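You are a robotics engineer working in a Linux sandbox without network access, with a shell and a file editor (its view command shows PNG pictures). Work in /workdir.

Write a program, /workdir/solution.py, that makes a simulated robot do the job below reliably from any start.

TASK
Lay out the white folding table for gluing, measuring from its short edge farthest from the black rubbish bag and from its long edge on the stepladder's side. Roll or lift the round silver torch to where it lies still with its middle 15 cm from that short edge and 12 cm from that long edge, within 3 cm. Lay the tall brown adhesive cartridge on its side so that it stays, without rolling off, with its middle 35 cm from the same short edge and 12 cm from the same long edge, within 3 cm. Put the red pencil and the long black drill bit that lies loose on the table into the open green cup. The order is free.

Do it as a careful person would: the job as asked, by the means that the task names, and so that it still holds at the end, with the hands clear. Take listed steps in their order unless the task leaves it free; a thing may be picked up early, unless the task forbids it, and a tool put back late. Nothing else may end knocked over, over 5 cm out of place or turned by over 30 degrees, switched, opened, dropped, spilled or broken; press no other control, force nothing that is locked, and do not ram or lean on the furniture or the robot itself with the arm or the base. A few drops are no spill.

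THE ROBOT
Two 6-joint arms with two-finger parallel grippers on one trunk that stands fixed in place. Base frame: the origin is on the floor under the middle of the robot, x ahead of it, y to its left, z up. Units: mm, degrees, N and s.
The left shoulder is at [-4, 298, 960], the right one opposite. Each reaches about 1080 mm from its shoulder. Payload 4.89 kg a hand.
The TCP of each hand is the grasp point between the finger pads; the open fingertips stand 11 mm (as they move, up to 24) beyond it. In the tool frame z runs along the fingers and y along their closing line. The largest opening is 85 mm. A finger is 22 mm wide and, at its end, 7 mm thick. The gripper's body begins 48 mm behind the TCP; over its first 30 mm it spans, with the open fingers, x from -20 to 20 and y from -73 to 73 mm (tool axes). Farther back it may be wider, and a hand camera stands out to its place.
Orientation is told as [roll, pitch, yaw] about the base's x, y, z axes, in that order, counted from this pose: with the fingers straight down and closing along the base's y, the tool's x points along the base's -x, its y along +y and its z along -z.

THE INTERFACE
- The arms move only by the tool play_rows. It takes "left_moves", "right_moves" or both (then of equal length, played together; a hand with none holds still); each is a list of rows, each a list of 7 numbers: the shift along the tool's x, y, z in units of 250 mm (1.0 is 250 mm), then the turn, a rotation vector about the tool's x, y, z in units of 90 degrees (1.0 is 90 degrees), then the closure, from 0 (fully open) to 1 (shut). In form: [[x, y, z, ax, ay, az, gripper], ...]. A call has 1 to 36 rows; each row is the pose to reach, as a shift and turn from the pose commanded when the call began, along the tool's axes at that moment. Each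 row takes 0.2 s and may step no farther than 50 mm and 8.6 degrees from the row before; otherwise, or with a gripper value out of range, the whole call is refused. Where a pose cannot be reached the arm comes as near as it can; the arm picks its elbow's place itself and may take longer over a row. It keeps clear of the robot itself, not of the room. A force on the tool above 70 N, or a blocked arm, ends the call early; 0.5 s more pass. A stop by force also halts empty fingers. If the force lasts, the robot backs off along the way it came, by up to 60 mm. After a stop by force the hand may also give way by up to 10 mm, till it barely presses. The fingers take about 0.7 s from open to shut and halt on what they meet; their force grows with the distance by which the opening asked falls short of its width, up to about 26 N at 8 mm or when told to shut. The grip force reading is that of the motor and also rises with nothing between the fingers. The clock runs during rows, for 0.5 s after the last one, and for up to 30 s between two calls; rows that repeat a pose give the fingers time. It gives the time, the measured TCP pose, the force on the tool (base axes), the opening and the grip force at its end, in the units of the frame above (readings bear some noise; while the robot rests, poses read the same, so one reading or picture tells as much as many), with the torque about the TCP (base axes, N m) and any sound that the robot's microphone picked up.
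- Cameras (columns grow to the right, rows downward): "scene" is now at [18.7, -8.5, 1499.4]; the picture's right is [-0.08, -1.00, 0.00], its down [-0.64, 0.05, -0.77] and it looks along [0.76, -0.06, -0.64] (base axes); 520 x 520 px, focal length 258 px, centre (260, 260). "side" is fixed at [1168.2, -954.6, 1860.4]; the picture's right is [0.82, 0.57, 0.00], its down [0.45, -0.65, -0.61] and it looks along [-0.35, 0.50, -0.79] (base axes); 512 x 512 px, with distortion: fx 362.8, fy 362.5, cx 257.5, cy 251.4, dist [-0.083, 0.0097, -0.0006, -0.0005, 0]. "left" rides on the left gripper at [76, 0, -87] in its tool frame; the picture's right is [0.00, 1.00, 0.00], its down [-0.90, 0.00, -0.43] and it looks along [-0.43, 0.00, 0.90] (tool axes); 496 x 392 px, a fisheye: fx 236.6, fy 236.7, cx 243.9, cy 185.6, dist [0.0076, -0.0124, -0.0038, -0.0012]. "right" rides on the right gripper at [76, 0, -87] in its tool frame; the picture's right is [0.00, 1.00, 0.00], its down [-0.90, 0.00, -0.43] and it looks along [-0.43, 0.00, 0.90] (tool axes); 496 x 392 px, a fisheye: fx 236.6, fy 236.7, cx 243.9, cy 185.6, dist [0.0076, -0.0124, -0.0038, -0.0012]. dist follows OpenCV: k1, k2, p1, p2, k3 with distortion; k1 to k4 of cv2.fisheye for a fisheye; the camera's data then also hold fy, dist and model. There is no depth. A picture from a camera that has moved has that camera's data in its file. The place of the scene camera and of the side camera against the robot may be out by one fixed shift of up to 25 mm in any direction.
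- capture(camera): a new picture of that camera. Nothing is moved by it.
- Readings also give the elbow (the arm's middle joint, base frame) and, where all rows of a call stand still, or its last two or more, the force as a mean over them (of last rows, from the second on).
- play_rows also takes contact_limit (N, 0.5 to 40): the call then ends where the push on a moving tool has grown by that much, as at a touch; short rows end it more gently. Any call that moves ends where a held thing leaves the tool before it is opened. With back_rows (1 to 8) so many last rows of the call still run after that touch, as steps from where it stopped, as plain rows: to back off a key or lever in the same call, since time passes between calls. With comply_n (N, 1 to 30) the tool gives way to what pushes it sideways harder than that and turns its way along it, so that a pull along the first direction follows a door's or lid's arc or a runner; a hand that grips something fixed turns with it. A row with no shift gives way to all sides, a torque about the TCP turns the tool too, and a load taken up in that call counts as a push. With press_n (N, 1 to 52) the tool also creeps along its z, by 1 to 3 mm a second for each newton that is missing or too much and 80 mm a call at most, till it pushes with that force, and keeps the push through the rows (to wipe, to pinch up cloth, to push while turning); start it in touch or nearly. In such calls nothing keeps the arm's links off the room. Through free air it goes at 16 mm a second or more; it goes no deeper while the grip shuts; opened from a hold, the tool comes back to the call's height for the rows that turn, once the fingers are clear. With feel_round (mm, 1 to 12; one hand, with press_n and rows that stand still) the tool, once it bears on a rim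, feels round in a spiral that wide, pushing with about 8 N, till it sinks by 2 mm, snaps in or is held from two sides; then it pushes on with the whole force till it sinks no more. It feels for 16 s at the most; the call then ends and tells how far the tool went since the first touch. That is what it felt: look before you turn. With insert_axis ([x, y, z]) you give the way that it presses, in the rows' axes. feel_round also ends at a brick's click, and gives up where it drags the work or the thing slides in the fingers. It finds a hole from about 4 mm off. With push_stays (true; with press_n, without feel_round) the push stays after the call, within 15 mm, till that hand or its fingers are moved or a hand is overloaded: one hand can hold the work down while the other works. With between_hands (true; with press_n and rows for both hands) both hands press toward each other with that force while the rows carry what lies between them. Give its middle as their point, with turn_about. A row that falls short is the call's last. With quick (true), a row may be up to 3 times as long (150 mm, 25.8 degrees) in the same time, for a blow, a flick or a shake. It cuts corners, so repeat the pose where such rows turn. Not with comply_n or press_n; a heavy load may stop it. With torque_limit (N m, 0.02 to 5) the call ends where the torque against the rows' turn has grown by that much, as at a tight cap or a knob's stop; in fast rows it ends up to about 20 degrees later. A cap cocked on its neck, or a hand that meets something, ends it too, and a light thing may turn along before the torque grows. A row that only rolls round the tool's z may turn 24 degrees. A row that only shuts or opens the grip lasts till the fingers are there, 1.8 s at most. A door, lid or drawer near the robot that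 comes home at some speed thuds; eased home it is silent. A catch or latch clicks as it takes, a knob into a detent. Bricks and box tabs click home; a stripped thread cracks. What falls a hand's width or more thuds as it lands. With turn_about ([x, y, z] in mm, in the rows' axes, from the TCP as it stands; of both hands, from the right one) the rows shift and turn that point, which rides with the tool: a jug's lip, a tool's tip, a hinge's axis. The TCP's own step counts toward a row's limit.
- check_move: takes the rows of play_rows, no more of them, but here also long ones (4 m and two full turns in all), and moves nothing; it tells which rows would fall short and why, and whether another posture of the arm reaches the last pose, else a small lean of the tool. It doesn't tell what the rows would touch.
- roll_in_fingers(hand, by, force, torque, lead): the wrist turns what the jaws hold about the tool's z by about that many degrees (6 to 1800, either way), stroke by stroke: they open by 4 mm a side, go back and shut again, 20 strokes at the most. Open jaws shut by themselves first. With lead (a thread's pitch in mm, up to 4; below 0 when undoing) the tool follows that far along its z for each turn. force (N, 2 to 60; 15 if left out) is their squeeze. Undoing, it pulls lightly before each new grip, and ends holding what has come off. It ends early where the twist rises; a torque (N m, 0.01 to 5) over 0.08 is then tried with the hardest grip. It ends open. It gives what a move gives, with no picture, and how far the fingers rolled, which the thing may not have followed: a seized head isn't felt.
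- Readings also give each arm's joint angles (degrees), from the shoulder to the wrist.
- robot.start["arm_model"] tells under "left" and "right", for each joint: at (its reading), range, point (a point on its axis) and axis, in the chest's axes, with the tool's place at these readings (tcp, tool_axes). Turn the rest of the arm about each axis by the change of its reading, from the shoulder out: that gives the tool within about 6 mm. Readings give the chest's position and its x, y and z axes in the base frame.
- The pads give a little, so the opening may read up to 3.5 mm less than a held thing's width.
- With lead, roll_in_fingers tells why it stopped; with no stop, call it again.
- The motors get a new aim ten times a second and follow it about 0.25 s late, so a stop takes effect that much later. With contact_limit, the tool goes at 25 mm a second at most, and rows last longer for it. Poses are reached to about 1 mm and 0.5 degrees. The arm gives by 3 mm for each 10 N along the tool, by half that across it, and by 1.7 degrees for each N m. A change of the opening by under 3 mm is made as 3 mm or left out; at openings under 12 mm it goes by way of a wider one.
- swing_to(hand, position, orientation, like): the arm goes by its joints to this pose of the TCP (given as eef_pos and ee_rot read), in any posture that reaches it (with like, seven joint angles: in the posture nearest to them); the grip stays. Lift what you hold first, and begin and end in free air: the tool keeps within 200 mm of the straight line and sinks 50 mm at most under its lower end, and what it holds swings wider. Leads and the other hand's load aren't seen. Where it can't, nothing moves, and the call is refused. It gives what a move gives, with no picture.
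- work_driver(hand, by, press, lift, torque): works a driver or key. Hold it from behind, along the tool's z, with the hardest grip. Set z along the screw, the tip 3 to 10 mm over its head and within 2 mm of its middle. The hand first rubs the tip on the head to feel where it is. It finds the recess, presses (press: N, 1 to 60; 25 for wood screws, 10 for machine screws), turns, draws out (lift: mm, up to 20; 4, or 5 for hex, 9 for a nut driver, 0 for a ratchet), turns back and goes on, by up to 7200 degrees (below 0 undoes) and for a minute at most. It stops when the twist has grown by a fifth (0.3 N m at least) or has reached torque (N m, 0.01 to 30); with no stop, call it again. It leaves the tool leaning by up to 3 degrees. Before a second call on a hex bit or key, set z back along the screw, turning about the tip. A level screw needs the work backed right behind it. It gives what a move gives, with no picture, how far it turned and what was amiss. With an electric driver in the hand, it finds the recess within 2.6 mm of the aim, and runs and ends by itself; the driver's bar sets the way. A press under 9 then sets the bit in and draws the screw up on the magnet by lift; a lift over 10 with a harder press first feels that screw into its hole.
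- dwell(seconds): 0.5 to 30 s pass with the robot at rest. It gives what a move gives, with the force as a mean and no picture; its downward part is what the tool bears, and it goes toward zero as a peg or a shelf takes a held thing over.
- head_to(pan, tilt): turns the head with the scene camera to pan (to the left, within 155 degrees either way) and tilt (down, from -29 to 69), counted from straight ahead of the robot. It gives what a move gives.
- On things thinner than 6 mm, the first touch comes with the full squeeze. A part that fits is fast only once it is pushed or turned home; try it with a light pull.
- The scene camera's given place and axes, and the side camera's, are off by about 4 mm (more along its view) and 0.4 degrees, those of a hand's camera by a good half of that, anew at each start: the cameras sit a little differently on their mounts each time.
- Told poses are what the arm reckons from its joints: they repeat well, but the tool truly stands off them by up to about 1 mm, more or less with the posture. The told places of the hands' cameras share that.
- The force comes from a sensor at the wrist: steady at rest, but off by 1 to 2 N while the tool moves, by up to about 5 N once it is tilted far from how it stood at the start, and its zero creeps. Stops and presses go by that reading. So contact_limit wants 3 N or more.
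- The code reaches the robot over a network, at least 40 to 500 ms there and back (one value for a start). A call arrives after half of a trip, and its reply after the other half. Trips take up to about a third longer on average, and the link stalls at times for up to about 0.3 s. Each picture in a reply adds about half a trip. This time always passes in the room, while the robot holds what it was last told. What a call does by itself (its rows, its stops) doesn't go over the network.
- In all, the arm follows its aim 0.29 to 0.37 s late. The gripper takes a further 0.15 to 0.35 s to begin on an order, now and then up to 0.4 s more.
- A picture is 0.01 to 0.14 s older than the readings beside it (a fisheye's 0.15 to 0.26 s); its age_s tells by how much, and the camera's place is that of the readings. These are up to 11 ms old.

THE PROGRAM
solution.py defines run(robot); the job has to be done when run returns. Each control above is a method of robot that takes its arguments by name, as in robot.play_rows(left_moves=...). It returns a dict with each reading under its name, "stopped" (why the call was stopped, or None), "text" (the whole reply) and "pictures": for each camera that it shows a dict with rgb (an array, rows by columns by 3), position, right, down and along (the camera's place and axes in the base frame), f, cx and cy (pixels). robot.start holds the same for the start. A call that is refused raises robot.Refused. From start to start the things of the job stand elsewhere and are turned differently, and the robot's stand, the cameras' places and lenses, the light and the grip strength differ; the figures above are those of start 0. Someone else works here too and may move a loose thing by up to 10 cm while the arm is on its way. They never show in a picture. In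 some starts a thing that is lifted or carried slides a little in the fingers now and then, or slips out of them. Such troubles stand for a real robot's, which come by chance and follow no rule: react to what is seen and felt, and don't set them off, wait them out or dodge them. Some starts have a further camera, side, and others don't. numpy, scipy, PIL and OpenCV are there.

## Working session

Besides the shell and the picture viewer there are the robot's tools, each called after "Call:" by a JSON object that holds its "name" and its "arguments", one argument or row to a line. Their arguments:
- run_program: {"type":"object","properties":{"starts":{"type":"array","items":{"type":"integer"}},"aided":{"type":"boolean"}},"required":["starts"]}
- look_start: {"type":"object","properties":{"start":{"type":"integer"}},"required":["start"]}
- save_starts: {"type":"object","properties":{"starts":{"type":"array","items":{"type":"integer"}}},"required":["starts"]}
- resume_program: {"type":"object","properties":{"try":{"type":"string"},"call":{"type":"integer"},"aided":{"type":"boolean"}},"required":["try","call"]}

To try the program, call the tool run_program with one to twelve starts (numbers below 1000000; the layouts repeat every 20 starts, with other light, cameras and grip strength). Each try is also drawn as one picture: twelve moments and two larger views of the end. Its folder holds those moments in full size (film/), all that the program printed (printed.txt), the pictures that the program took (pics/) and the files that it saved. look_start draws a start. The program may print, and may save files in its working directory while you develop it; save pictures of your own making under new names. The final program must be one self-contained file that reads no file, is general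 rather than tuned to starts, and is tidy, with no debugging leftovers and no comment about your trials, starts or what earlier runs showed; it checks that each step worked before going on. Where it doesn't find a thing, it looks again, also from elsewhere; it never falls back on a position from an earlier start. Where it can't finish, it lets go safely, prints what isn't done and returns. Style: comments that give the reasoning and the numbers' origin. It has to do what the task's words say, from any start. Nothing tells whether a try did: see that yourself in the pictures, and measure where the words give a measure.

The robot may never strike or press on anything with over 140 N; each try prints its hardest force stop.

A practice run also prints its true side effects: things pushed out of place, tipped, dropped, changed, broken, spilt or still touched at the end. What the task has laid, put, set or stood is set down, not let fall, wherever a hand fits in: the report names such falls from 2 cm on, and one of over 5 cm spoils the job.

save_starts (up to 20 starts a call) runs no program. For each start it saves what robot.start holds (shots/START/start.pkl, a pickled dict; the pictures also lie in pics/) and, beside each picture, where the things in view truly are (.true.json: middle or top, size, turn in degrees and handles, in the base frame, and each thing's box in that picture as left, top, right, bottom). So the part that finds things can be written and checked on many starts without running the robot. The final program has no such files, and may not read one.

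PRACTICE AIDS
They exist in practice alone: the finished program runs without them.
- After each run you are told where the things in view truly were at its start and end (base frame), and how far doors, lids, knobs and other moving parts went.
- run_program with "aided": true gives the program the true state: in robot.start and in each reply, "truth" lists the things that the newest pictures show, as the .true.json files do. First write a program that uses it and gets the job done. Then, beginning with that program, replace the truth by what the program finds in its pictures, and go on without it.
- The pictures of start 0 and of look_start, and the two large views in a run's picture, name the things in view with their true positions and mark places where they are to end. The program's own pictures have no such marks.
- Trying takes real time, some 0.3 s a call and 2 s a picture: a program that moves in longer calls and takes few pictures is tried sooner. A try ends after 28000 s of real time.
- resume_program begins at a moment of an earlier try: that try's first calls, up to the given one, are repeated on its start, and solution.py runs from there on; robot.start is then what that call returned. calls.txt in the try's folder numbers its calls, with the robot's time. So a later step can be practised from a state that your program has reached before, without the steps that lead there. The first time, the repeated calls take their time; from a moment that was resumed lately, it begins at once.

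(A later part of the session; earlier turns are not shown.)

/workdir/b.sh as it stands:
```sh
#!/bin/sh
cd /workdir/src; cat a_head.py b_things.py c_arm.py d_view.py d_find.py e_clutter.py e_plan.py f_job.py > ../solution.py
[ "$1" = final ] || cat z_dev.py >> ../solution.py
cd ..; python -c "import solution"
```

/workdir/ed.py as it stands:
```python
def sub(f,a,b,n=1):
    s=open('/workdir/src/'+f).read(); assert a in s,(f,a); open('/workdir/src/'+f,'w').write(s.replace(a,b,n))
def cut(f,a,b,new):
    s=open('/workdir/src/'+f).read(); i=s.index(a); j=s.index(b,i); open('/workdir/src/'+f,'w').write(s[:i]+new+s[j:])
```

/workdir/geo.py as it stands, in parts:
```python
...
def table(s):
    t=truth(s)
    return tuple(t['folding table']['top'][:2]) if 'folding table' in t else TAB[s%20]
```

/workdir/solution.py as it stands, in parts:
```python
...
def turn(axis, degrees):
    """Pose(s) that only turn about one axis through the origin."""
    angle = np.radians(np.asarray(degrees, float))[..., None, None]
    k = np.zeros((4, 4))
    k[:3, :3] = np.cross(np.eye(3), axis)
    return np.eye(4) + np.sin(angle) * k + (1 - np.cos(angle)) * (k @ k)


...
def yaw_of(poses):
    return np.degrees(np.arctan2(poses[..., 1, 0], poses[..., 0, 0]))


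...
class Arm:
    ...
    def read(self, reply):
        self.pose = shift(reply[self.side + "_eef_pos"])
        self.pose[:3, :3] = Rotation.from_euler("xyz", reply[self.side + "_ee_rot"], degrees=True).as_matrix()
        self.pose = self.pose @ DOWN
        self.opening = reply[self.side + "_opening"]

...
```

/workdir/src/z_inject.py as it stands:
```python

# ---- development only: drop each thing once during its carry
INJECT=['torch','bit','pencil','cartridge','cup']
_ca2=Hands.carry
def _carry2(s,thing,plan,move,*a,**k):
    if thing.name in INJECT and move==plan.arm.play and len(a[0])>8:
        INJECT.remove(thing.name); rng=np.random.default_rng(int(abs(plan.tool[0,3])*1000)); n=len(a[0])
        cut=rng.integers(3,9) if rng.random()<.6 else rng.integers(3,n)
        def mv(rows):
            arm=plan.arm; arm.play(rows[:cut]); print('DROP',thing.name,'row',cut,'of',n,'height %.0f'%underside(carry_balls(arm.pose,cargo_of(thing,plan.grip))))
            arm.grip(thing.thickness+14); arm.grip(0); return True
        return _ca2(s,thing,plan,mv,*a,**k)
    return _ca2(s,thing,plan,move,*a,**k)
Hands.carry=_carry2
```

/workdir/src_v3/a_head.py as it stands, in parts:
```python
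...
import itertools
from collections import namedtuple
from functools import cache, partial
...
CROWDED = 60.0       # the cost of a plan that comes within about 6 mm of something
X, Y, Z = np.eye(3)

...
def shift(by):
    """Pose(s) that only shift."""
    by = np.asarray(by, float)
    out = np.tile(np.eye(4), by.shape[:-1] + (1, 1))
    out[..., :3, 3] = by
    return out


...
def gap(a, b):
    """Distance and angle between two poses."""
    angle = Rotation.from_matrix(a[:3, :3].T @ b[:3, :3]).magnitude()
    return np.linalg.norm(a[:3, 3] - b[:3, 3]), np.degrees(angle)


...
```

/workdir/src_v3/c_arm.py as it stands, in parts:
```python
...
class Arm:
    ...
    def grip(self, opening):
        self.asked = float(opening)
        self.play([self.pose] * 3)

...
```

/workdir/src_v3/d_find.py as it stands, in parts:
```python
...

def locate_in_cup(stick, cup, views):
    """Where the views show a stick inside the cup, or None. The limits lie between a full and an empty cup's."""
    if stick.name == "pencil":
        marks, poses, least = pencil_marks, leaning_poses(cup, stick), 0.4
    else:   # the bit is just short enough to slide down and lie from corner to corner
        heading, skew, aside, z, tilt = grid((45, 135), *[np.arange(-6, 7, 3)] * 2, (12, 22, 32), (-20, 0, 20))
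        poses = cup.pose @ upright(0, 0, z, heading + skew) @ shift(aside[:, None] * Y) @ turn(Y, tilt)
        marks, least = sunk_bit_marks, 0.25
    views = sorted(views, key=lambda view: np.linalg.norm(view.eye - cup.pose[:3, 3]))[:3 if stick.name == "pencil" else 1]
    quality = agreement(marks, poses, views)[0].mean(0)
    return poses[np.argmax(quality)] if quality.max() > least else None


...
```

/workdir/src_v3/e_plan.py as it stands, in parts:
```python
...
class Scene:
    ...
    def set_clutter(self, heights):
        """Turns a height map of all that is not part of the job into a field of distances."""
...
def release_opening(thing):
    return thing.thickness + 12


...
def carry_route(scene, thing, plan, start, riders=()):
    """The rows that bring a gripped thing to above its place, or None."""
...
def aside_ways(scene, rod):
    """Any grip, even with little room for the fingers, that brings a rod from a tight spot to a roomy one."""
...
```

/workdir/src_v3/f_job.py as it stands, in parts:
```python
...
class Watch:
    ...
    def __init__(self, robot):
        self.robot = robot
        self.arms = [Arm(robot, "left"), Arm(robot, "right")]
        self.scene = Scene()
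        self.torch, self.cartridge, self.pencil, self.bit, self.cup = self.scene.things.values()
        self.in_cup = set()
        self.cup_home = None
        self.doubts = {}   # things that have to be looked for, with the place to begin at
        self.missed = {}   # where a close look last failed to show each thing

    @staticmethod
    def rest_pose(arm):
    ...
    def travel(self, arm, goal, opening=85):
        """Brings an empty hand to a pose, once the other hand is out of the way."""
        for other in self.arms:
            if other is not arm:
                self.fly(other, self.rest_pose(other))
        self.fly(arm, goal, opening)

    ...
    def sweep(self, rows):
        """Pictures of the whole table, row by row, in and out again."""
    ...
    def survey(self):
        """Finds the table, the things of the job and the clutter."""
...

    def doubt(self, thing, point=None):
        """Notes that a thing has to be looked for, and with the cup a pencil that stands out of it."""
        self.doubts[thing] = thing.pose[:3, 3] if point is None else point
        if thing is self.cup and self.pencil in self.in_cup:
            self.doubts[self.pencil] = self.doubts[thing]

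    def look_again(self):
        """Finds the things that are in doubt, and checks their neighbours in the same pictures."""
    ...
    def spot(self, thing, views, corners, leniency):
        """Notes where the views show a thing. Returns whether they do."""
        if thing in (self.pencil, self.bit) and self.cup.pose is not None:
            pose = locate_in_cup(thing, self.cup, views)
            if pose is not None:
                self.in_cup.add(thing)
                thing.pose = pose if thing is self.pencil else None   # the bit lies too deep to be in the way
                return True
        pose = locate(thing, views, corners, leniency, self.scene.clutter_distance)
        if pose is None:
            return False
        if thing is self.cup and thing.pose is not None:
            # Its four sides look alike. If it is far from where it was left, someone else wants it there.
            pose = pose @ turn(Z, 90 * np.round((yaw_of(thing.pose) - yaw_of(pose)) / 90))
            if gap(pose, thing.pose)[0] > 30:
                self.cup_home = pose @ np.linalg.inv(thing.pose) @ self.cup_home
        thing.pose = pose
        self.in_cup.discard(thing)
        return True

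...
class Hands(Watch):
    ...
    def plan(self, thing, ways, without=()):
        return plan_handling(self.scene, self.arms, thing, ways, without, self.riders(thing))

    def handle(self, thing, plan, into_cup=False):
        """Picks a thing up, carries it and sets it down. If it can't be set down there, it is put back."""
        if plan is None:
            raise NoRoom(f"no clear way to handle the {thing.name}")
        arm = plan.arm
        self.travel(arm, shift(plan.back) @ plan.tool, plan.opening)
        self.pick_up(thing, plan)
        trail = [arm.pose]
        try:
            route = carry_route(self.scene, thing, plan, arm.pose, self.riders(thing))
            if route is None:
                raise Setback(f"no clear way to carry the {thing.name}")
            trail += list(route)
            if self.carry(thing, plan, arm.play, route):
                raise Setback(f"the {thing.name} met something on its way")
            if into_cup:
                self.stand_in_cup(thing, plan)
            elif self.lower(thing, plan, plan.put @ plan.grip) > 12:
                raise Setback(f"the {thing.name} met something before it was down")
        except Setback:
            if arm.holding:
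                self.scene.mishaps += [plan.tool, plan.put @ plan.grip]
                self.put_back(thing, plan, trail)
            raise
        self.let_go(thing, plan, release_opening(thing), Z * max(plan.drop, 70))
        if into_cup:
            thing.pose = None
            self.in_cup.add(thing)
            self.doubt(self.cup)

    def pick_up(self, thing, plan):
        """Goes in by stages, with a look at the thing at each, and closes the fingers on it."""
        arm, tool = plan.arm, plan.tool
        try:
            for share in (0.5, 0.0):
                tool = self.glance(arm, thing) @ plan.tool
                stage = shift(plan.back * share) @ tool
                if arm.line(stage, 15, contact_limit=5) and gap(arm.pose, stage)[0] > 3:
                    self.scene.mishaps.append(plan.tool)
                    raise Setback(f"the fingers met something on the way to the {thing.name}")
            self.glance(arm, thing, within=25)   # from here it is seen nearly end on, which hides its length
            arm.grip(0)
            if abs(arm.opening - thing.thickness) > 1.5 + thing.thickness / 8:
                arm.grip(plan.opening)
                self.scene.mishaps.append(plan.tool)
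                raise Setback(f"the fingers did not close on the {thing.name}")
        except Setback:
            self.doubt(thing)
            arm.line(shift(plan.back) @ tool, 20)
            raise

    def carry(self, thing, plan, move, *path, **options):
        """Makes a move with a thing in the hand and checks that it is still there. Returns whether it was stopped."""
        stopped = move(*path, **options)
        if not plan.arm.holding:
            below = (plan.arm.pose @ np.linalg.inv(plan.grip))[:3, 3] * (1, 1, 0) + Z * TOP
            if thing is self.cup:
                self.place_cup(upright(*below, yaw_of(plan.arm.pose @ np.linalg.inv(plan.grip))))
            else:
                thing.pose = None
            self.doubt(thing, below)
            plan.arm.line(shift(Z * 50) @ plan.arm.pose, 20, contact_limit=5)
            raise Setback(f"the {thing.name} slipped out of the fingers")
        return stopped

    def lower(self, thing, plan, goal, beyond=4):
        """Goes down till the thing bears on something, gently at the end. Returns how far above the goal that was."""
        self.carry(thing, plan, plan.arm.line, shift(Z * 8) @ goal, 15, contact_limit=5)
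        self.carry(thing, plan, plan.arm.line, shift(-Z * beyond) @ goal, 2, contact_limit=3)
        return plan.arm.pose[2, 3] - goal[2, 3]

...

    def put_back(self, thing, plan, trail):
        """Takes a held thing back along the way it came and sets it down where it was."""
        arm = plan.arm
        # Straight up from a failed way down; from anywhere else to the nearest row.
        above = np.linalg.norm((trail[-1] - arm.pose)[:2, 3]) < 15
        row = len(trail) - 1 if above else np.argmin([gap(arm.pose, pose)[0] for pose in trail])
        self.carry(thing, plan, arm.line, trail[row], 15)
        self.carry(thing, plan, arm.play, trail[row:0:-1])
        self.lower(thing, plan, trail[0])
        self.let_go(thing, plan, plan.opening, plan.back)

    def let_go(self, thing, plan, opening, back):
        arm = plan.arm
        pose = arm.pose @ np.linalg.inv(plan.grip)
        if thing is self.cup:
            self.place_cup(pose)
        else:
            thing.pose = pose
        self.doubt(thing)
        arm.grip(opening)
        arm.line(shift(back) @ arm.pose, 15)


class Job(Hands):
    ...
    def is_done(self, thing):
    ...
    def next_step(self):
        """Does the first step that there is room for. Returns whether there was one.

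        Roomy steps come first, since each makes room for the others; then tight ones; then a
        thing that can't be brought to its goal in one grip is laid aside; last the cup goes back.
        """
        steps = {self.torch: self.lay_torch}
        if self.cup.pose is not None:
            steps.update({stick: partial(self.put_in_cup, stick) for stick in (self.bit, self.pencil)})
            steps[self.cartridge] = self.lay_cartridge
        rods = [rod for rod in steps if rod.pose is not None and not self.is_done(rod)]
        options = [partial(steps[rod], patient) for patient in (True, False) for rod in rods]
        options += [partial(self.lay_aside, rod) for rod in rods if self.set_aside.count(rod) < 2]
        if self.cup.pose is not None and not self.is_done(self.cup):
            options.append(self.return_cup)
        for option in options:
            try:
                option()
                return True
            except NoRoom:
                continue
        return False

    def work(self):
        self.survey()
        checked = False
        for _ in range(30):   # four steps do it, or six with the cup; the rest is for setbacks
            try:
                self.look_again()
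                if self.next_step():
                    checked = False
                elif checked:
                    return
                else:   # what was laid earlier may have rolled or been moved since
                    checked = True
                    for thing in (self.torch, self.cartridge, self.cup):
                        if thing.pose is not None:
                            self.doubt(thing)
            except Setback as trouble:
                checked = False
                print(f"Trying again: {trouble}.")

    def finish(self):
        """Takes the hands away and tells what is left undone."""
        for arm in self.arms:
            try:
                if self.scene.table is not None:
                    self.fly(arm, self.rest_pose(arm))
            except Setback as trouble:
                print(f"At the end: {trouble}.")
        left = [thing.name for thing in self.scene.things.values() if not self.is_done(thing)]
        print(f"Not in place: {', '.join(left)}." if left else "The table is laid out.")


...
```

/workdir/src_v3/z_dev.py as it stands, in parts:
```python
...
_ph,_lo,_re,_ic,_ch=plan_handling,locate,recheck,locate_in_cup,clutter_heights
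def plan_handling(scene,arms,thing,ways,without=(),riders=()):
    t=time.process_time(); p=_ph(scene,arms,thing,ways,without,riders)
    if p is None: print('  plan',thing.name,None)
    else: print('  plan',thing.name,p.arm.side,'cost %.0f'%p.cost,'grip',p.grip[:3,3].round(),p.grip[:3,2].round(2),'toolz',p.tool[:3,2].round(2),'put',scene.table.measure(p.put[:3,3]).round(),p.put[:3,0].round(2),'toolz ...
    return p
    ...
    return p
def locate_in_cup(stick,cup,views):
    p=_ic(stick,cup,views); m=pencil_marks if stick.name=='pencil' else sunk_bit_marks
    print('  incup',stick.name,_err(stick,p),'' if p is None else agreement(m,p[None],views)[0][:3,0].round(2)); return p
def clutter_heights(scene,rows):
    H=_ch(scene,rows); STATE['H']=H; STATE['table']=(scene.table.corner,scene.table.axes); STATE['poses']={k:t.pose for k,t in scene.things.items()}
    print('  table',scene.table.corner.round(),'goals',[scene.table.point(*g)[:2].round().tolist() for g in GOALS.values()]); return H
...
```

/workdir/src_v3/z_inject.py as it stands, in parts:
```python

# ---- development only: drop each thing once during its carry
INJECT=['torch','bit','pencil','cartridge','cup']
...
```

View /workdir/v/a.png

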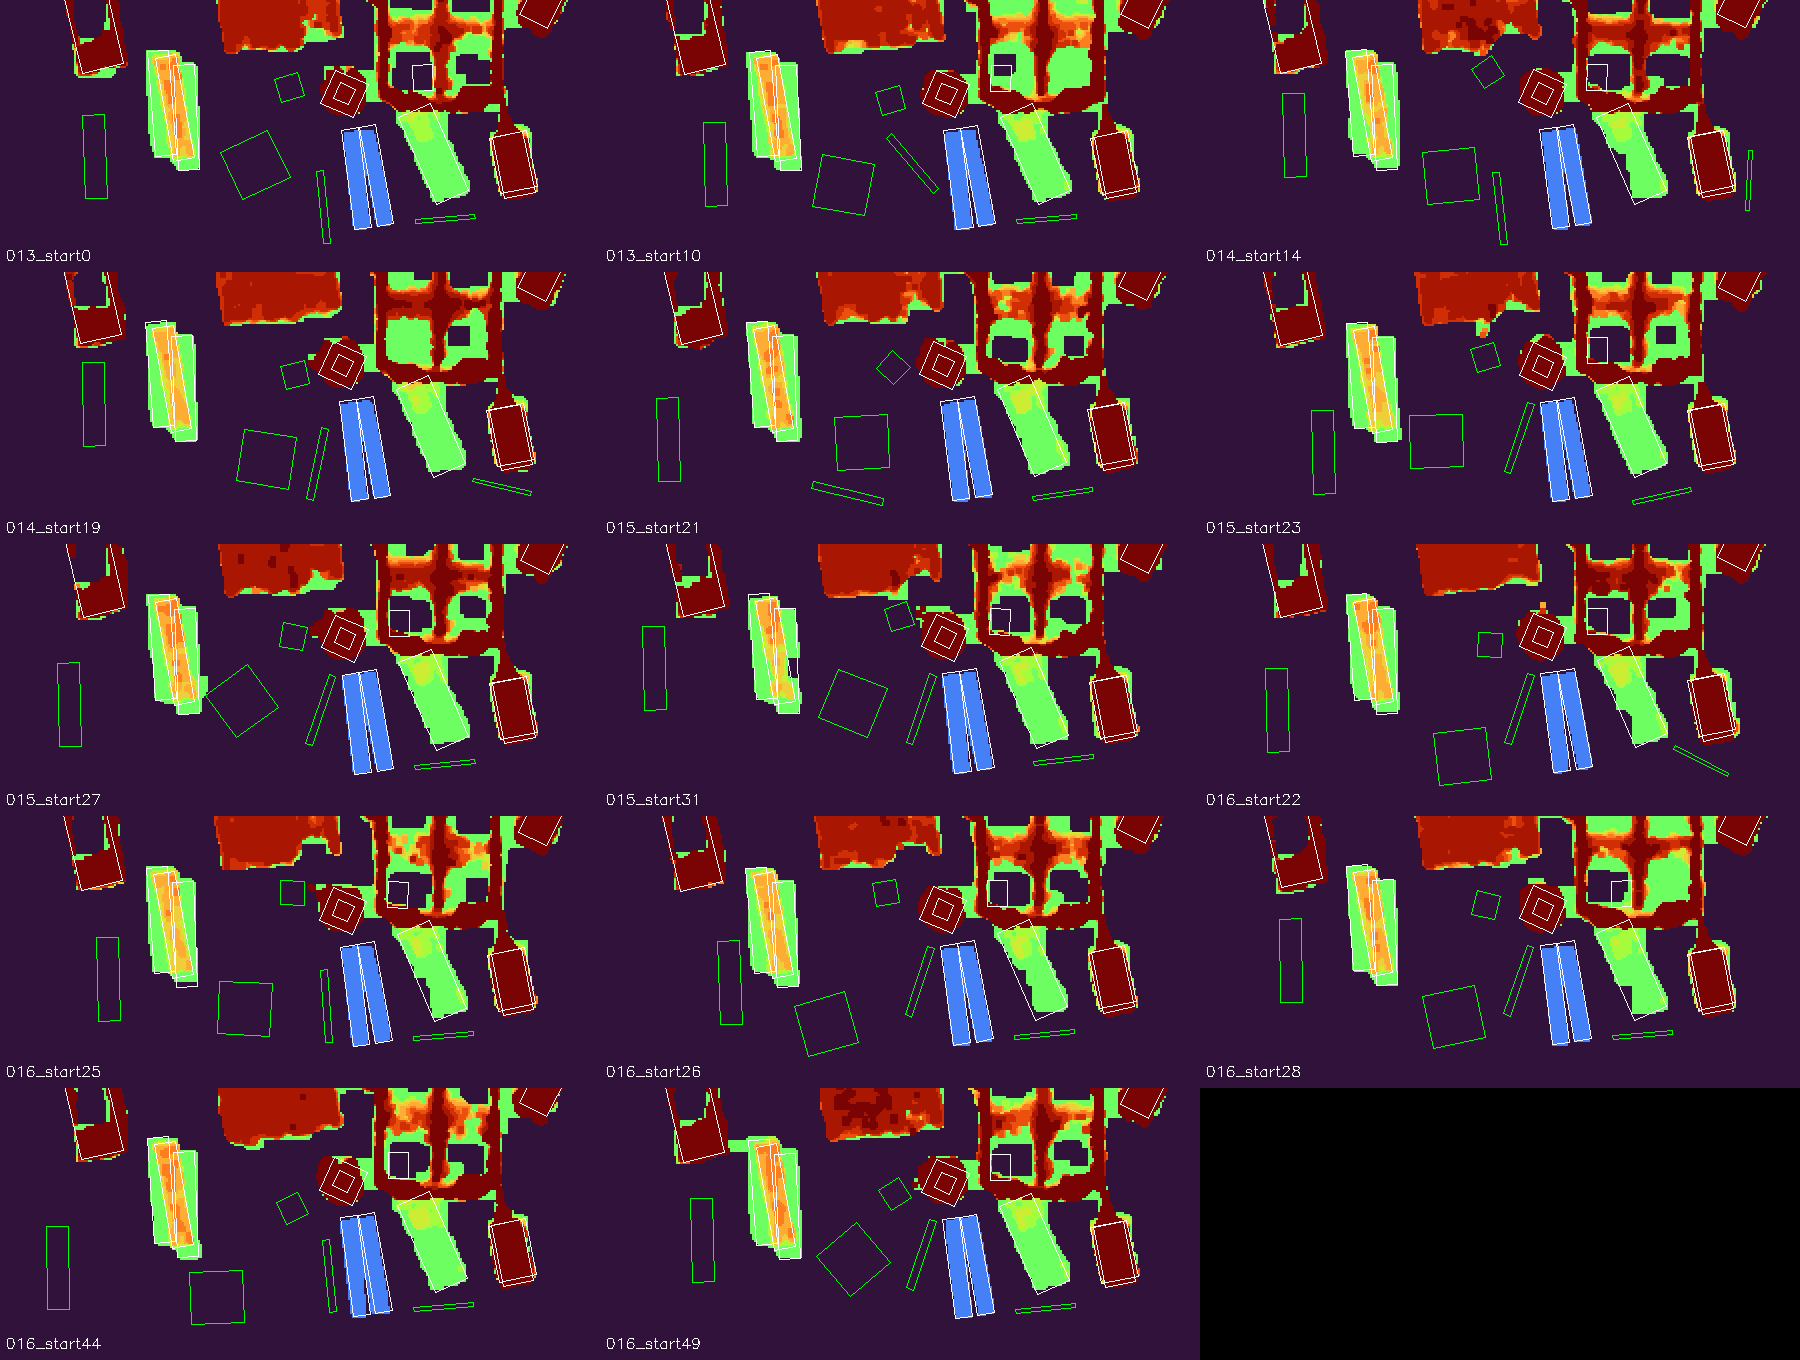

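```bash
cd /workdir && grep -H inhand runs/01[3-9]*/log.txt | grep -v 'o 0.0' | sed 's,runs/,,; s,/log.txt:  inhand,,' | awk '{k=$1" "$2; a[k]=$0} END{for(k in a) print a[k]}' | sort; echo; grep -H 'incup bit' runs/01[3-9]*/log.txt runs/020*/log.txt | sed 's,runs/,,; s,/log.txt:  incup bit,,' | awk '{print $1, ($2=="None"?"None":$(NF-2)" "$(NF-1)" "$NF)}' | tr '\n' ';'; cat sl.sh
```

```text
013_start0 [0.14 0.64 0.39];013_start0 [0.33 0.57 0.13];013_start0 None;013_start0 None;013_start0 None;013_start0 None;013_start0 None;013_start10 [0.26 0.5 0.09];013_start10 [0.18 0.47 0.04];013_start10 [0.14 0.49 0.01];013_start10 0.06 0.37 -0.12];013_start10 None;013_start10 None;013_start10 None;014_start14 [0.35 0.62 0.43];014_start19 0.66 0.41 -0.11];015_start21 None;015_start21 [0.41 0.35 0.12];015_start23 [0.23 0.65 0.29];015_start27 [0.13 0.64 0.37];015_start31 [0.15 0.32 0.29];016_start22 None;016_start22 [0.45 0.23 0.45];016_start25 None;016_start25 [0.22 0.64 0.35];016_start26 0.4 0.27 -0.06];016_start28 [0.29 0.26 0.18];016_start44 [-0.1 0.44 0.56];016_start49 0.5 0.5 ];018_start32 [0.31 0.6 0.26];018_start35 [0.42 0.21 0.19];018_start36 0.63 -0.09 -0.07];018_start37 [0.5 0.41 0.09];018_start38 None;018_start53 None;018_start53 0.52 0.4 ];020_start40 [-0. 0.32 0.09];020_start41 None;020_start41 None;020_start41 [0.19 0.48 0.49];020_start43 None;020_start43 0.67 0.2 ];020_start47 None;020_start47 None;020_start47 None;020_start50 None;020_start50 [0.58 0.68 0.11];020_start54 None;020_start54 [0.22 0.66 0.28];#!/bin/sh
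grep -v "^   #\|moved cedar\|moved hinge\|moved cam\|^  recheck\|^  plan\|^      moved" $1/log.txt | cut -c1-${2:-110}
```

```bash
cd /workdir && grep -B14 -A12 -m1 'inhand cartridge' runs/015_start27/log.txt | cut -c1-200
```

```text
(no output)
```

```bash
cd /workdir && grep -c inhand runs/01[5-9]*/log.txt | tr '\n' ' '; echo; grep -A34 -m1 'HANDLE cartridge' runs/015_start27/log.txt | cut -c1-170; grep -H 'slipped\|not where' runs/0*/log.txt | grep -v 020_ | sed 's,runs/,,; s,/log.txt:Trying again: the,,'
```

```text
runs/015_start21/log.txt:0 runs/015_start22/log.txt:0 runs/015_start23/log.txt:0 runs/015_start25/log.txt:0 runs/015_start26/log.txt:0 runs/015_start27/log.txt:0 runs/015_start28/log.txt:0 runs/015_start31/log.txt:0 runs/016_start22/log.txt:0 runs/016_start25/log.txt:0 runs/016_start26/log.txt:2 runs/016_start28/log.txt:0 runs/016_start44/log.txt:1 runs/016_start49/log.txt:0 runs/018_start32/log.txt:0 runs/018_start35/log.txt:0 runs/018_start36/log.txt:0 runs/018_start37/log.txt:0 runs/018_start38/log.txt:0 runs/018_start53/log.txt:2 
HANDLE cartridge left cost 125
   #175 356.8 left 24r [788.0, 56.8, 1135.6] [-25.1, -18.5, 4.6] F [-1.5, -1.3, -0.4] o 67.2   
   #176 361.5 left 18r [857.2, 21.1, 1069.7] [-0.2, 54.8, 109.7] F [-2.7, -0.7, -1.7] o 67.2   
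   #177 capture left pic 73 glance cartridge
  glance cartridge r 0.43 s 1.00 d 2 0 at [ 887.  -64. 1022.] yaw 0 ERR 1 -2 0
   #178 365.1 left 5r [870.6, -18.5, 1040.7] [-0.3, 54.8, 109.6] F [-2.8, -0.6, -1.3] o 67.2 5  
   #179 capture left pic 74 glance cartridge
  glance cartridge r 0.19 s 1.00  None
   #180 367.3 left 4r [856.0, 19.3, 1070.0] [0.0, 55.3, 110.3] F [-2.8, -1.6, -1.6] o 67.2   
Trying again: the cartridge is not where it was.
   #181 372.6 left 22r [457.3, 504.7, 1236.1] [-0.2, -15.1, 0.0] F [0.1, -1.2, 0.2] o 85.2   
   #182 377.4 right 19r [781.8, -134.0, 1219.7] [0.0, 25.1, 119.8] F [-0.9, 0.9, -1.3] o 85.2   
   #183 capture right pic 75 look_round
   #184 381.3 right 12r [844.8, -62.3, 1220.7] [-0.2, 25.0, 180.0] F [0.3, 0.0, -1.2] o 85.2   
   #185 capture right pic 76 look_round
   #186 384.2 right 7r [765.2, 37.6, 1220.0] [-0.2, 25.0, 179.9] F [0.2, 0.3, -0.9] o 85.2   
   #187 capture right pic 77 look_round
  recheck cup r 0.77 s 1.00 d 1 0 at [814.  20. 880.] yaw 35 ERR -1 2 -0
  locate cartridge 3 q 0.09 REJECT at [723. 102. 904.] yaw 31 ERR -163 164 43
   #188 394.0 right 23r [493.7, -438.8, 1235.8] [-6.4, -13.5, 22.6] F [0.3, 0.6, 0.1] o 85.2   
   #189 395.7 right 4r [456.1, -504.9, 1235.3] [0.0, -14.9, 0.3] F [0.6, 0.1, -1.2] o 85.2   
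   #190 398.3 left 8r [650.7, 458.7, 1206.3] [0.1, -9.9, -0.1] F [-0.2, -0.4, 1.1] o 85.2   
   #191 capture left pic 78 sweep
   #192 400.2 left 3r [649.5, 398.5, 1207.1] [0.1, -9.8, -0.1] F [0.2, -0.3, 0.5] o 85.2   
   #193 capture left pic 79 sweep
   #194 402.4 left 3r [647.4, 338.4, 1208.3] [0.1, -9.8, -0.1] F [0.2, -0.4, 0.2] o 85.2   
   #195 capture left pic 80 sweep
   #196 404.4 left 3r [648.0, 277.8, 1207.3] [0.0, -10.3, -0.1] F [-0.1, -0.5, 0.4] o 85.2   
   #197 capture left pic 81 sweep
   #198 406.3 left 3r [645.7, 218.4, 1207.5] [0.0, -10.3, 0.4] F [0.4, -0.2, 0.3] o 85.2   
   #199 capture left pic 82 sweep
   #200 408.2 left 3r [644.6, 158.2, 1207.6] [0.1, -9.8, -0.1] F [0.0, -0.8, 0.6] o 85.2   
   #201 capture left pic 83 sweep
   #202 410.2 left 3r [643.4, 98.6, 1207.8] [0.1, -9.8, -0.1] F [0.1, -0.2, 0.3] o 85.2   
   #203 capture left pic 84 sweep
008_start19/log.txt:the bit slipped out of the fingers
008_start19/log.txt:the bit slipped out of the fingers
013_start0 torch is not where it was.
013_start0 torch is not where it was.
013_start0 torch is not where it was.
013_start0 torch is not where it was.
013_start10 torch is not where it was.
013_start10 torch is not where it was.
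013_start10 cup is not where it was.
013_start10 cup is not where it was.
015_start21 bit is not where it was.
015_start23 pencil is not where it was.
015_start23 cartridge is not where it was.
015_start27 cartridge is not where it was.
016_start22 bit is not where it was.
016_start22 cup is not where it was.
016_start22 pencil is not where it was.
016_start25 bit is not where it was.
016_start26 pencil slipped out of the fingers.
016_start26 pencil slipped out of the fingers.
016_start28 cup is not where it was.
016_start28 cartridge is not where it was.
016_start44 pencil slipped out of the fingers.
018_start53 bit slipped out of the fingers.
018_start53 pencil slipped out of the fingers.
```

```bash
cd /workdir && awk '/HANDLE cartridge/{n++} n>=2' runs/015_start27/log.txt | grep -v 'capture\|cedar\|hinge' | head -48 | cut -c1-170; grep -H 'moved cartridge' runs/0*/log.txt | wc -l
```

```text
HANDLE cartridge left cost 142
   #275 509.2 right 14r [455.1, -504.4, 1235.0] [-0.1, -15.1, 0.2] F [-0.1, 0.4, -1.1] o 85.2   
   #276 516.4 left 26r [814.8, 3.6, 1088.7] [-0.6, 65.0, 139.6] F [-2.1, -1.8, -1.0] o 67.2   
  glance cartridge r 0.47 s 1.00 d 1 0 at [ 888.  -63. 1022.] yaw 0 ERR 2 -1 0
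   #278 520.1 left 5r [847.2, -27.8, 1067.2] [0.3, 65.2, 140.4] F [-2.8, -1.6, -0.9] o 67.2 5  
  glance cartridge r 0.40 s 1.00 d 2 0 at [ 888.  -63. 1022.] yaw 0 ERR 2 -1 0
   #280 523.7 left 5r [881.8, -58.0, 1045.8] [0.3, 65.2, 140.4] F [-2.4, -1.8, -1.1] o 67.2 5  
  glance cartridge r 0.24 s 0.65  None
   #282 526.3 left 3r [881.6, -58.1, 1046.1] [-0.1, 65.2, 140.0] F [-2.6, -1.8, -0.6] o 47.5   
   #283 538.4 left 36r [696.3, 93.0, 973.9] [-16.5, -24.8, 96.9] F [0.8, -1.8, 2.1] o 46.8   
      moved cartridge [886.0, -62.0, 1022.0] -> [703.0, 160.0, 947.0] 7.0 72
   #284 539.7 left 2r [695.4, 90.8, 952.1] [-16.4, -24.5, 96.7] F [1.2, -1.7, 2.0] o 46.5   
      moved cartridge [703.0, 160.0, 947.0] -> [701.0, 160.0, 932.0] 3.0 79
   #285 542.2 left 4r [695.5, 91.6, 918.6] [-16.2, -24.1, 96.7] F [1.6, -1.8, 1.3] o 46.5 5  
      moved cartridge [701.0, 160.0, 932.0] -> [699.0, 161.0, 908.0] 0.0 88
   #286 544.1 left 7r [695.8, 91.8, 913.0] [-16.6, -23.6, 96.6] F [1.1, -1.3, -1.0] o 46.5 3 STOP stopped in row 6 (left hand): the force on the tool changed  
   #287 546.1 left 3r [696.0, 91.9, 913.3] [-16.4, -23.1, 97.1] F [0.9, -0.9, 1.8] o 58.8   
      moved cartridge [699.0, 161.0, 908.0] -> [697.0, 161.0, 904.0] 0.0 90
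   #288 548.2 left 6r [696.4, 91.7, 983.2] [-16.4, -23.1, 97.1] F [1.0, -1.0, 1.0] o 58.8   
      moved cartridge [697.0, 161.0, 904.0] -> [692.0, 161.0, 904.0] 0.0 90
   #289 551.4 left 11r [607.0, 74.8, 1219.7] [0.0, 9.8, 89.8] F [-0.3, -0.2, -0.2] o 84.8   
   #291 554.1 left 6r [688.5, 148.0, 1219.6] [0.2, 24.8, 90.1] F [-1.3, -0.4, -0.9] o 84.8   
   #293 557.0 left 7r [607.8, 247.1, 1219.2] [-0.2, 25.1, 90.0] F [-0.7, -0.5, -0.8] o 84.8   
  recheck cup r 0.76 s 1.00 d 1 1 at [815.  19. 880.] yaw 34 ERR -0 1 -1
  recheck torch r 0.83 s 1.00 d 5 1 at [716. 322. 899.] yaw 0 ERR 0 3 2
  locate cartridge 3 q 0.89  at [693. 160. 904.] yaw -90 ERR 1 -1 -0
  plan cartridge left cost 109 grip [-46.  -0.   8.] [-0.42  0.   -0.91] toolz [ 0.23  0.42 -0.88] put [104. 350.  24.] [0. 1. 0.] toolz [-0.   -0.42 -0.91] 2.8s
  plan cartridge left cost 98 grip [-50.  -0.   9.] [-0.  0. -1.] toolz [ 0.  0. -1.] put [104. 350.  24.] [0. 1. 0.] toolz [-0. -0. -1.] 2.4s
HANDLE cartridge left cost 109
   #295 570.6 left 23r [678.4, 212.0, 1035.1] [17.4, 11.0, -58.6] F [0.6, -0.8, 1.5] o 66.8   
   #296 572.5 left 5r [691.0, 206.4, 1001.5] [16.7, 23.8, -83.0] F [1.1, -1.2, 1.9] o 66.8   
  glance cartridge r 0.86 s 0.69 d 0 0 at [693. 160. 904.] yaw -90 ERR 1 -1 -0
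   #298 576.0 left 5r [691.0, 206.5, 955.7] [16.3, 24.4, -83.1] F [0.9, -1.3, 1.5] o 66.8 5  
  glance cartridge r 0.88 s 0.46 d 0 0 at [693. 160. 904.] yaw -90 ERR 1 -1 -0
   #300 579.4 left 4r [690.9, 206.6, 911.3] [16.3, 24.4, -83.1] F [1.1, -1.3, 1.6] o 66.8 5  
  glance cartridge r 0.76 s 0.35 d 0 0 at [693. 160. 904.] yaw -90 ERR 1 -1 -0
   #302 582.8 left 3r [690.7, 206.5, 911.6] [16.7, 24.2, -83.0] F [0.6, -1.6, 1.2] o 47.5   
   #303 593.7 left 36r [666.4, 104.0, 968.1] [-8.9, 15.6, 63.7] F [-0.9, -0.1, -4.4] o 47.5   
      moved cartridge [692.0, 161.0, 904.0] -> [685.0, 146.0, 965.0] 161.0 81
   #304 596.2 left 8r [698.1, 69.3, 951.2] [-0.2, 25.0, 90.2] F [-1.6, -0.6, -4.2] o 47.5   
      moved cartridge [685.0, 146.0, 965.0] -> [698.0, 115.0, 941.0] 180.0 91
   #305 598.7 left 4r [697.6, 69.2, 919.2] [0.4, 25.0, 90.4] F [-1.5, -0.5, -4.6] o 47.5 5  
      moved cartridge [698.0, 115.0, 941.0] -> [697.0, 115.0, 909.0] 180.0 91
   #306 600.6 left 7r [698.0, 69.7, 913.5] [0.4, 24.6, 89.9] F [-1.4, -0.8, -3.3] o 47.5 3 STOP stopped in row 6 (left hand): the force on the tool changed  
      moved cartridge [697.0, 115.0, 909.0] -> [698.0, 115.0, 904.0] 180.0 90
   #307 602.5 left 3r [697.9, 69.5, 913.5] [-0.1, 25.2, 89.8] F [-2.1, -1.0, -0.7] o 58.8   
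      moved cartridge [698.0, 115.0, 904.0] -> [692.0, 115.0, 904.0] 180.0 90
   #308 604.7 left 6r [697.8, 69.1, 984.1] [-0.1, 25.1, 89.7] F [-1.0, -0.8, -1.6] o 58.8   
123
```

```bash
cd /workdir && python - <<'E'
from ed import *
f='f_job.py'
# the bit in the cup
sub(f,'''            pose = locate_in_cup(thing, self.cup, views)
''','''            # The cup's shade can mimic the bit, so unless it was let go there, the table is searched first.
            wary = thing is self.bit and thing not in self.in_cup and leniency == 1
            pose = locate_in_cup(thing, self.cup, views, 2.0 if wary else 1.0)
''')
sub('d_find.py','def locate_in_cup(stick, cup, views):','def locate_in_cup(stick, cup, views, strictness):')
sub('d_find.py','''    return poses[np.argmax(quality)] if quality.max() > least else None
''','''    return poses[np.argmax(quality)] if quality.max() > least * strictness else None
''')
sub('z_dev.py','''def locate_in_cup(stick,cup,views):
    p=_ic(stick,cup,views)''','''def locate_in_cup(stick,cup,views,st):
    p=_ic(stick,cup,views,st)''')
# pencil on its edge
sub(f,'''            if abs(arm.opening - thing.thickness) > 1.5 + thing.thickness / 8:
''','''            thinnest = thing.thickness / (2 if thing is self.pencil else 1)   # the flat pencil may lie on its edge
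            if not thinnest * 7 / 8 - 1.5 < arm.opening < thing.thickness * 9 / 8 + 1.5:
''')
# not standing the cartridge up again
cut(f,'    def put_back(','    def let_go(','''    def put_back(self, thing, plan, trail):
        """Takes a held thing back along the way it came and sets it down where it was."""
        arm = plan.arm
        # Straight up from a failed way down; from anywhere else to the nearest row.
        above = np.linalg.norm((trail[-1] - arm.pose)[:2, 3]) < 15
        row = len(trail) - 1 if above else np.argmin([gap(arm.pose, pose)[0] for pose in trail])
        self.carry(thing, plan, arm.line, trail[row], 15)
        route, goal, opening, back = trail[row:0:-1], trail[0], plan.opening, plan.back
        if thing is self.cartridge and thing.standing:
            # If it has slid in the grip it would not stand again, so it is laid where there is room.
            held = (arm.pose @ np.linalg.inv(plan.grip))[None]
            way = aside_ways(self.scene, thing)[0]._replace(grips=(plan.grip[None], np.zeros(1)), picks=(held, np.zeros(1)))
            aside = plan_handling(self.scene, [arm], thing, [way])
            if aside is not None:
                route, goal = carry_route(self.scene, thing, aside, aside.tool), aside.put @ aside.grip
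                opening, back = release_opening(thing), Z * 70
        self.carry(thing, plan, arm.play, route)
        self.lower(thing, plan, goal)
        self.let_go(thing, plan, opening, back)

''')
# count the attempts
sub(f,'''        self.missed = {}   # where a close look last failed to show each thing
''','''        self.missed = {}   # where a close look last failed to show each thing
        self.attempts = Counter()   # how often a hand has set out for each thing
''')
sub('a_head.py','from collections import namedtuple','from collections import Counter, namedtuple')
sub(f,'''        arm = plan.arm
        self.travel(arm, shift(plan.back) @ plan.tool, plan.opening)
''','''        arm = plan.arm
        self.attempts[thing] += 1
        self.travel(arm, shift(plan.back) @ plan.tool, plan.opening)
''')
sub(f,'''        rods = [rod for rod in steps if rod.pose is not None and not self.is_done(rod)]
''','''        open_things = [thing for thing in self.scene.things.values()
                       if thing.pose is not None and not self.is_done(thing) and self.attempts[thing] < MOST_ATTEMPTS]
        rods = [rod for rod in steps if rod in open_things]
''')
sub(f,'''        if self.cup.pose is not None and not self.is_done(self.cup):
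''','''        if self.cup in open_things:
''')
sub('a_head.py','X, Y, Z = np.eye(3)','MOST_ATTEMPTS = 10   # after so many tries a thing is left, so that the others still get their turn\nX, Y, Z = np.eye(3)')
cut(f,'    def work(self):','    def finish(','''    def left_to_do(self):
        return [thing for thing in self.scene.things.values() if not self.is_done(thing)]

    def work(self):
        self.survey()
        checked, mapped_anew = False, False
        for _ in range(6 * MOST_ATTEMPTS):   # four steps do it, or six with the cup; the rest is for setbacks
            try:
                self.look_again()
                if self.next_step():
                    checked = False
                elif not checked:   # what was laid earlier may have rolled or been moved since
                    checked = True
                    for thing in (self.torch, self.cartridge, self.cup):
                        if thing.pose is not None:
                            self.doubt(thing)
                elif self.left_to_do() and not mapped_anew:
                    mapped_anew = True
                    self.survey_again()
                else:
                    return
            except Setback as trouble:
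                checked = False
                print(f"Trying again: {trouble}.")

''')
sub(f,'''        left = [thing.name for thing in self.scene.things.values() if not self.is_done(thing)]
''','''        left = [thing.name for thing in self.left_to_do()]
''')
sub(f,'''    def doubt(self, thing, point=None):''','''    def survey_again(self):
        """Looks the table over anew: what was lost may now be in sight, and what was in the way may be gone."""
        rows = self.sweep(self.SWEEPS[0])
        for thing in (self.cup, self.torch, self.cartridge, self.pencil, self.bit):
            if thing not in self.in_cup:
                self.spot(thing, sum(rows, []), self.scene.table.corners, 1.0)
        self.scene.set_clutter(clutter_heights(self.scene, rows))

    def doubt(self, thing, point=None):''')
E
grep -n "cup_home" src/f_job.py
```

```text
19:        self.cup_home = None
128:        self.cup_home = self.cup.pose
192:                self.cup_home = pose @ np.linalg.inv(thing.pose) @ self.cup_home
378:        for end, end_cost in zip(*cup_end_poses(self.scene, self.cup_home, loose)):
427:        poses, distance, angle, footing = cup_poses(self.scene, self.cup_home, 160, (-15, 0, 15), 8.0)
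438:        puts = cup_end_poses(self.scene, self.cup_home, (self.cup, *self.in_cup))
447:            moved, turned = gap(thing.pose, self.cup_home)
```

```bash
cd /workdir && python - <<'E'
from ed import *
f='f_job.py'
cut(f,'        if thing is self.cup and thing.pose is not None:\n            # Its four','        thing.pose = pose\n        self.in_cup.discard','''        if thing is self.cup:
            # Its four sides look alike. If it is far from where it was left, someone else wants it there.
            self.cup_home = pose if self.cup_home is None else self.cup_home
            last = self.cup_home if thing.pose is None else thing.pose
            pose = pose @ turn(Z, 90 * np.round((yaw_of(last) - yaw_of(pose)) / 90))
            if gap(pose, last)[0] > 30:
                self.cup_home = pose @ np.linalg.inv(last) @ self.cup_home
''')
E
./b.sh && cat src/z_inject.py >> solution.py && python -m pyflakes solution.py 2>/dev/null | head; python -c "import ast;ast.parse(open('solution.py').read())"; cat fake.py | head -30
```

```text
# kinematic stand-in for the robot, to exercise the planner offline
import sys,pickle,json,glob,numpy as np,time
import solution as S
from geo import truth,table
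from scipy.spatial.transform import Rotation as Rot
class Fake:
    class Refused(Exception): pass
    def __init__(s,n):
        s.start=pickle.load(open(f'shots/{n}/start.pkl','rb')); s.st=dict(s.start); s.arms={h:S.Arm(s,h) for h in('left','right')}
        t=truth(n); tx,ty=table(n); t['folding table']={'name':'folding table','top':[tx,ty,880],'yaw':0}
        s.start['truth']=list(t.values()); s.t=0
    def play_rows(s,left_moves=None,right_moves=None,**kw):
        h='left' if left_moves else 'right'; rows=np.array(left_moves or right_moves); a=s.arms[h]
        assert len(rows)<=36
        P=S.shift(rows[:,:3]*250); P[:,:3,:3]=Rot.from_rotvec(rows[:,3:6]*90,degrees=True).as_matrix(); P=a.pose@P
        for p,q in zip([a.pose,*P],P): d,an=S.gap(p,q); assert d<=50 and an<=8.6,(d,an)
        a.pose=P[-1]; s.t+=.2*len(rows)+.7
        s.st[h+'_eef_pos']=a.pose[:3,3].round(1).tolist(); s.st[h+'_ee_rot']=Rot.from_matrix((a.pose@S.DOWN)[:3,:3]).as_euler('xyz',degrees=True).round(1).tolist(); s.st[h+'_opening']=85*(1-rows[-1,6]); s.st['clock']=round(s.t)
        return dict(s.st,text='')
class J(S.Aided):
    def snap(s,*a): pass
    def holds(s,*a): return True
    def truth(s):
        if s.torch.pose is None: S.Aided.truth(s)
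    def inspect(s,thing):
        if thing.name=='bit': thing.pose=None
        elif thing.name=='pencil':
            p=thing.pose; d=p[:3,0]*np.sign(p[2,0]); h=S.unit(d*[1,1,0]); c=s.cup.pose[:3,3]+(p[:3,3]-s.cup.pose[:3,3])@np.cross(S.Z,h)*np.cross(S.Z,h)+S.Z*62
            thing.pose=S.shift(c)@S.turn(S.Z,np.degrees(np.arctan2(h[1],h[0])))@S.turn(S.Y,-50)
        else: thing.pose=S.upright(*thing.pose[:2,3],S.TOP+getattr(thing,'rest',0),S.yaw_of(thing.pose))
```

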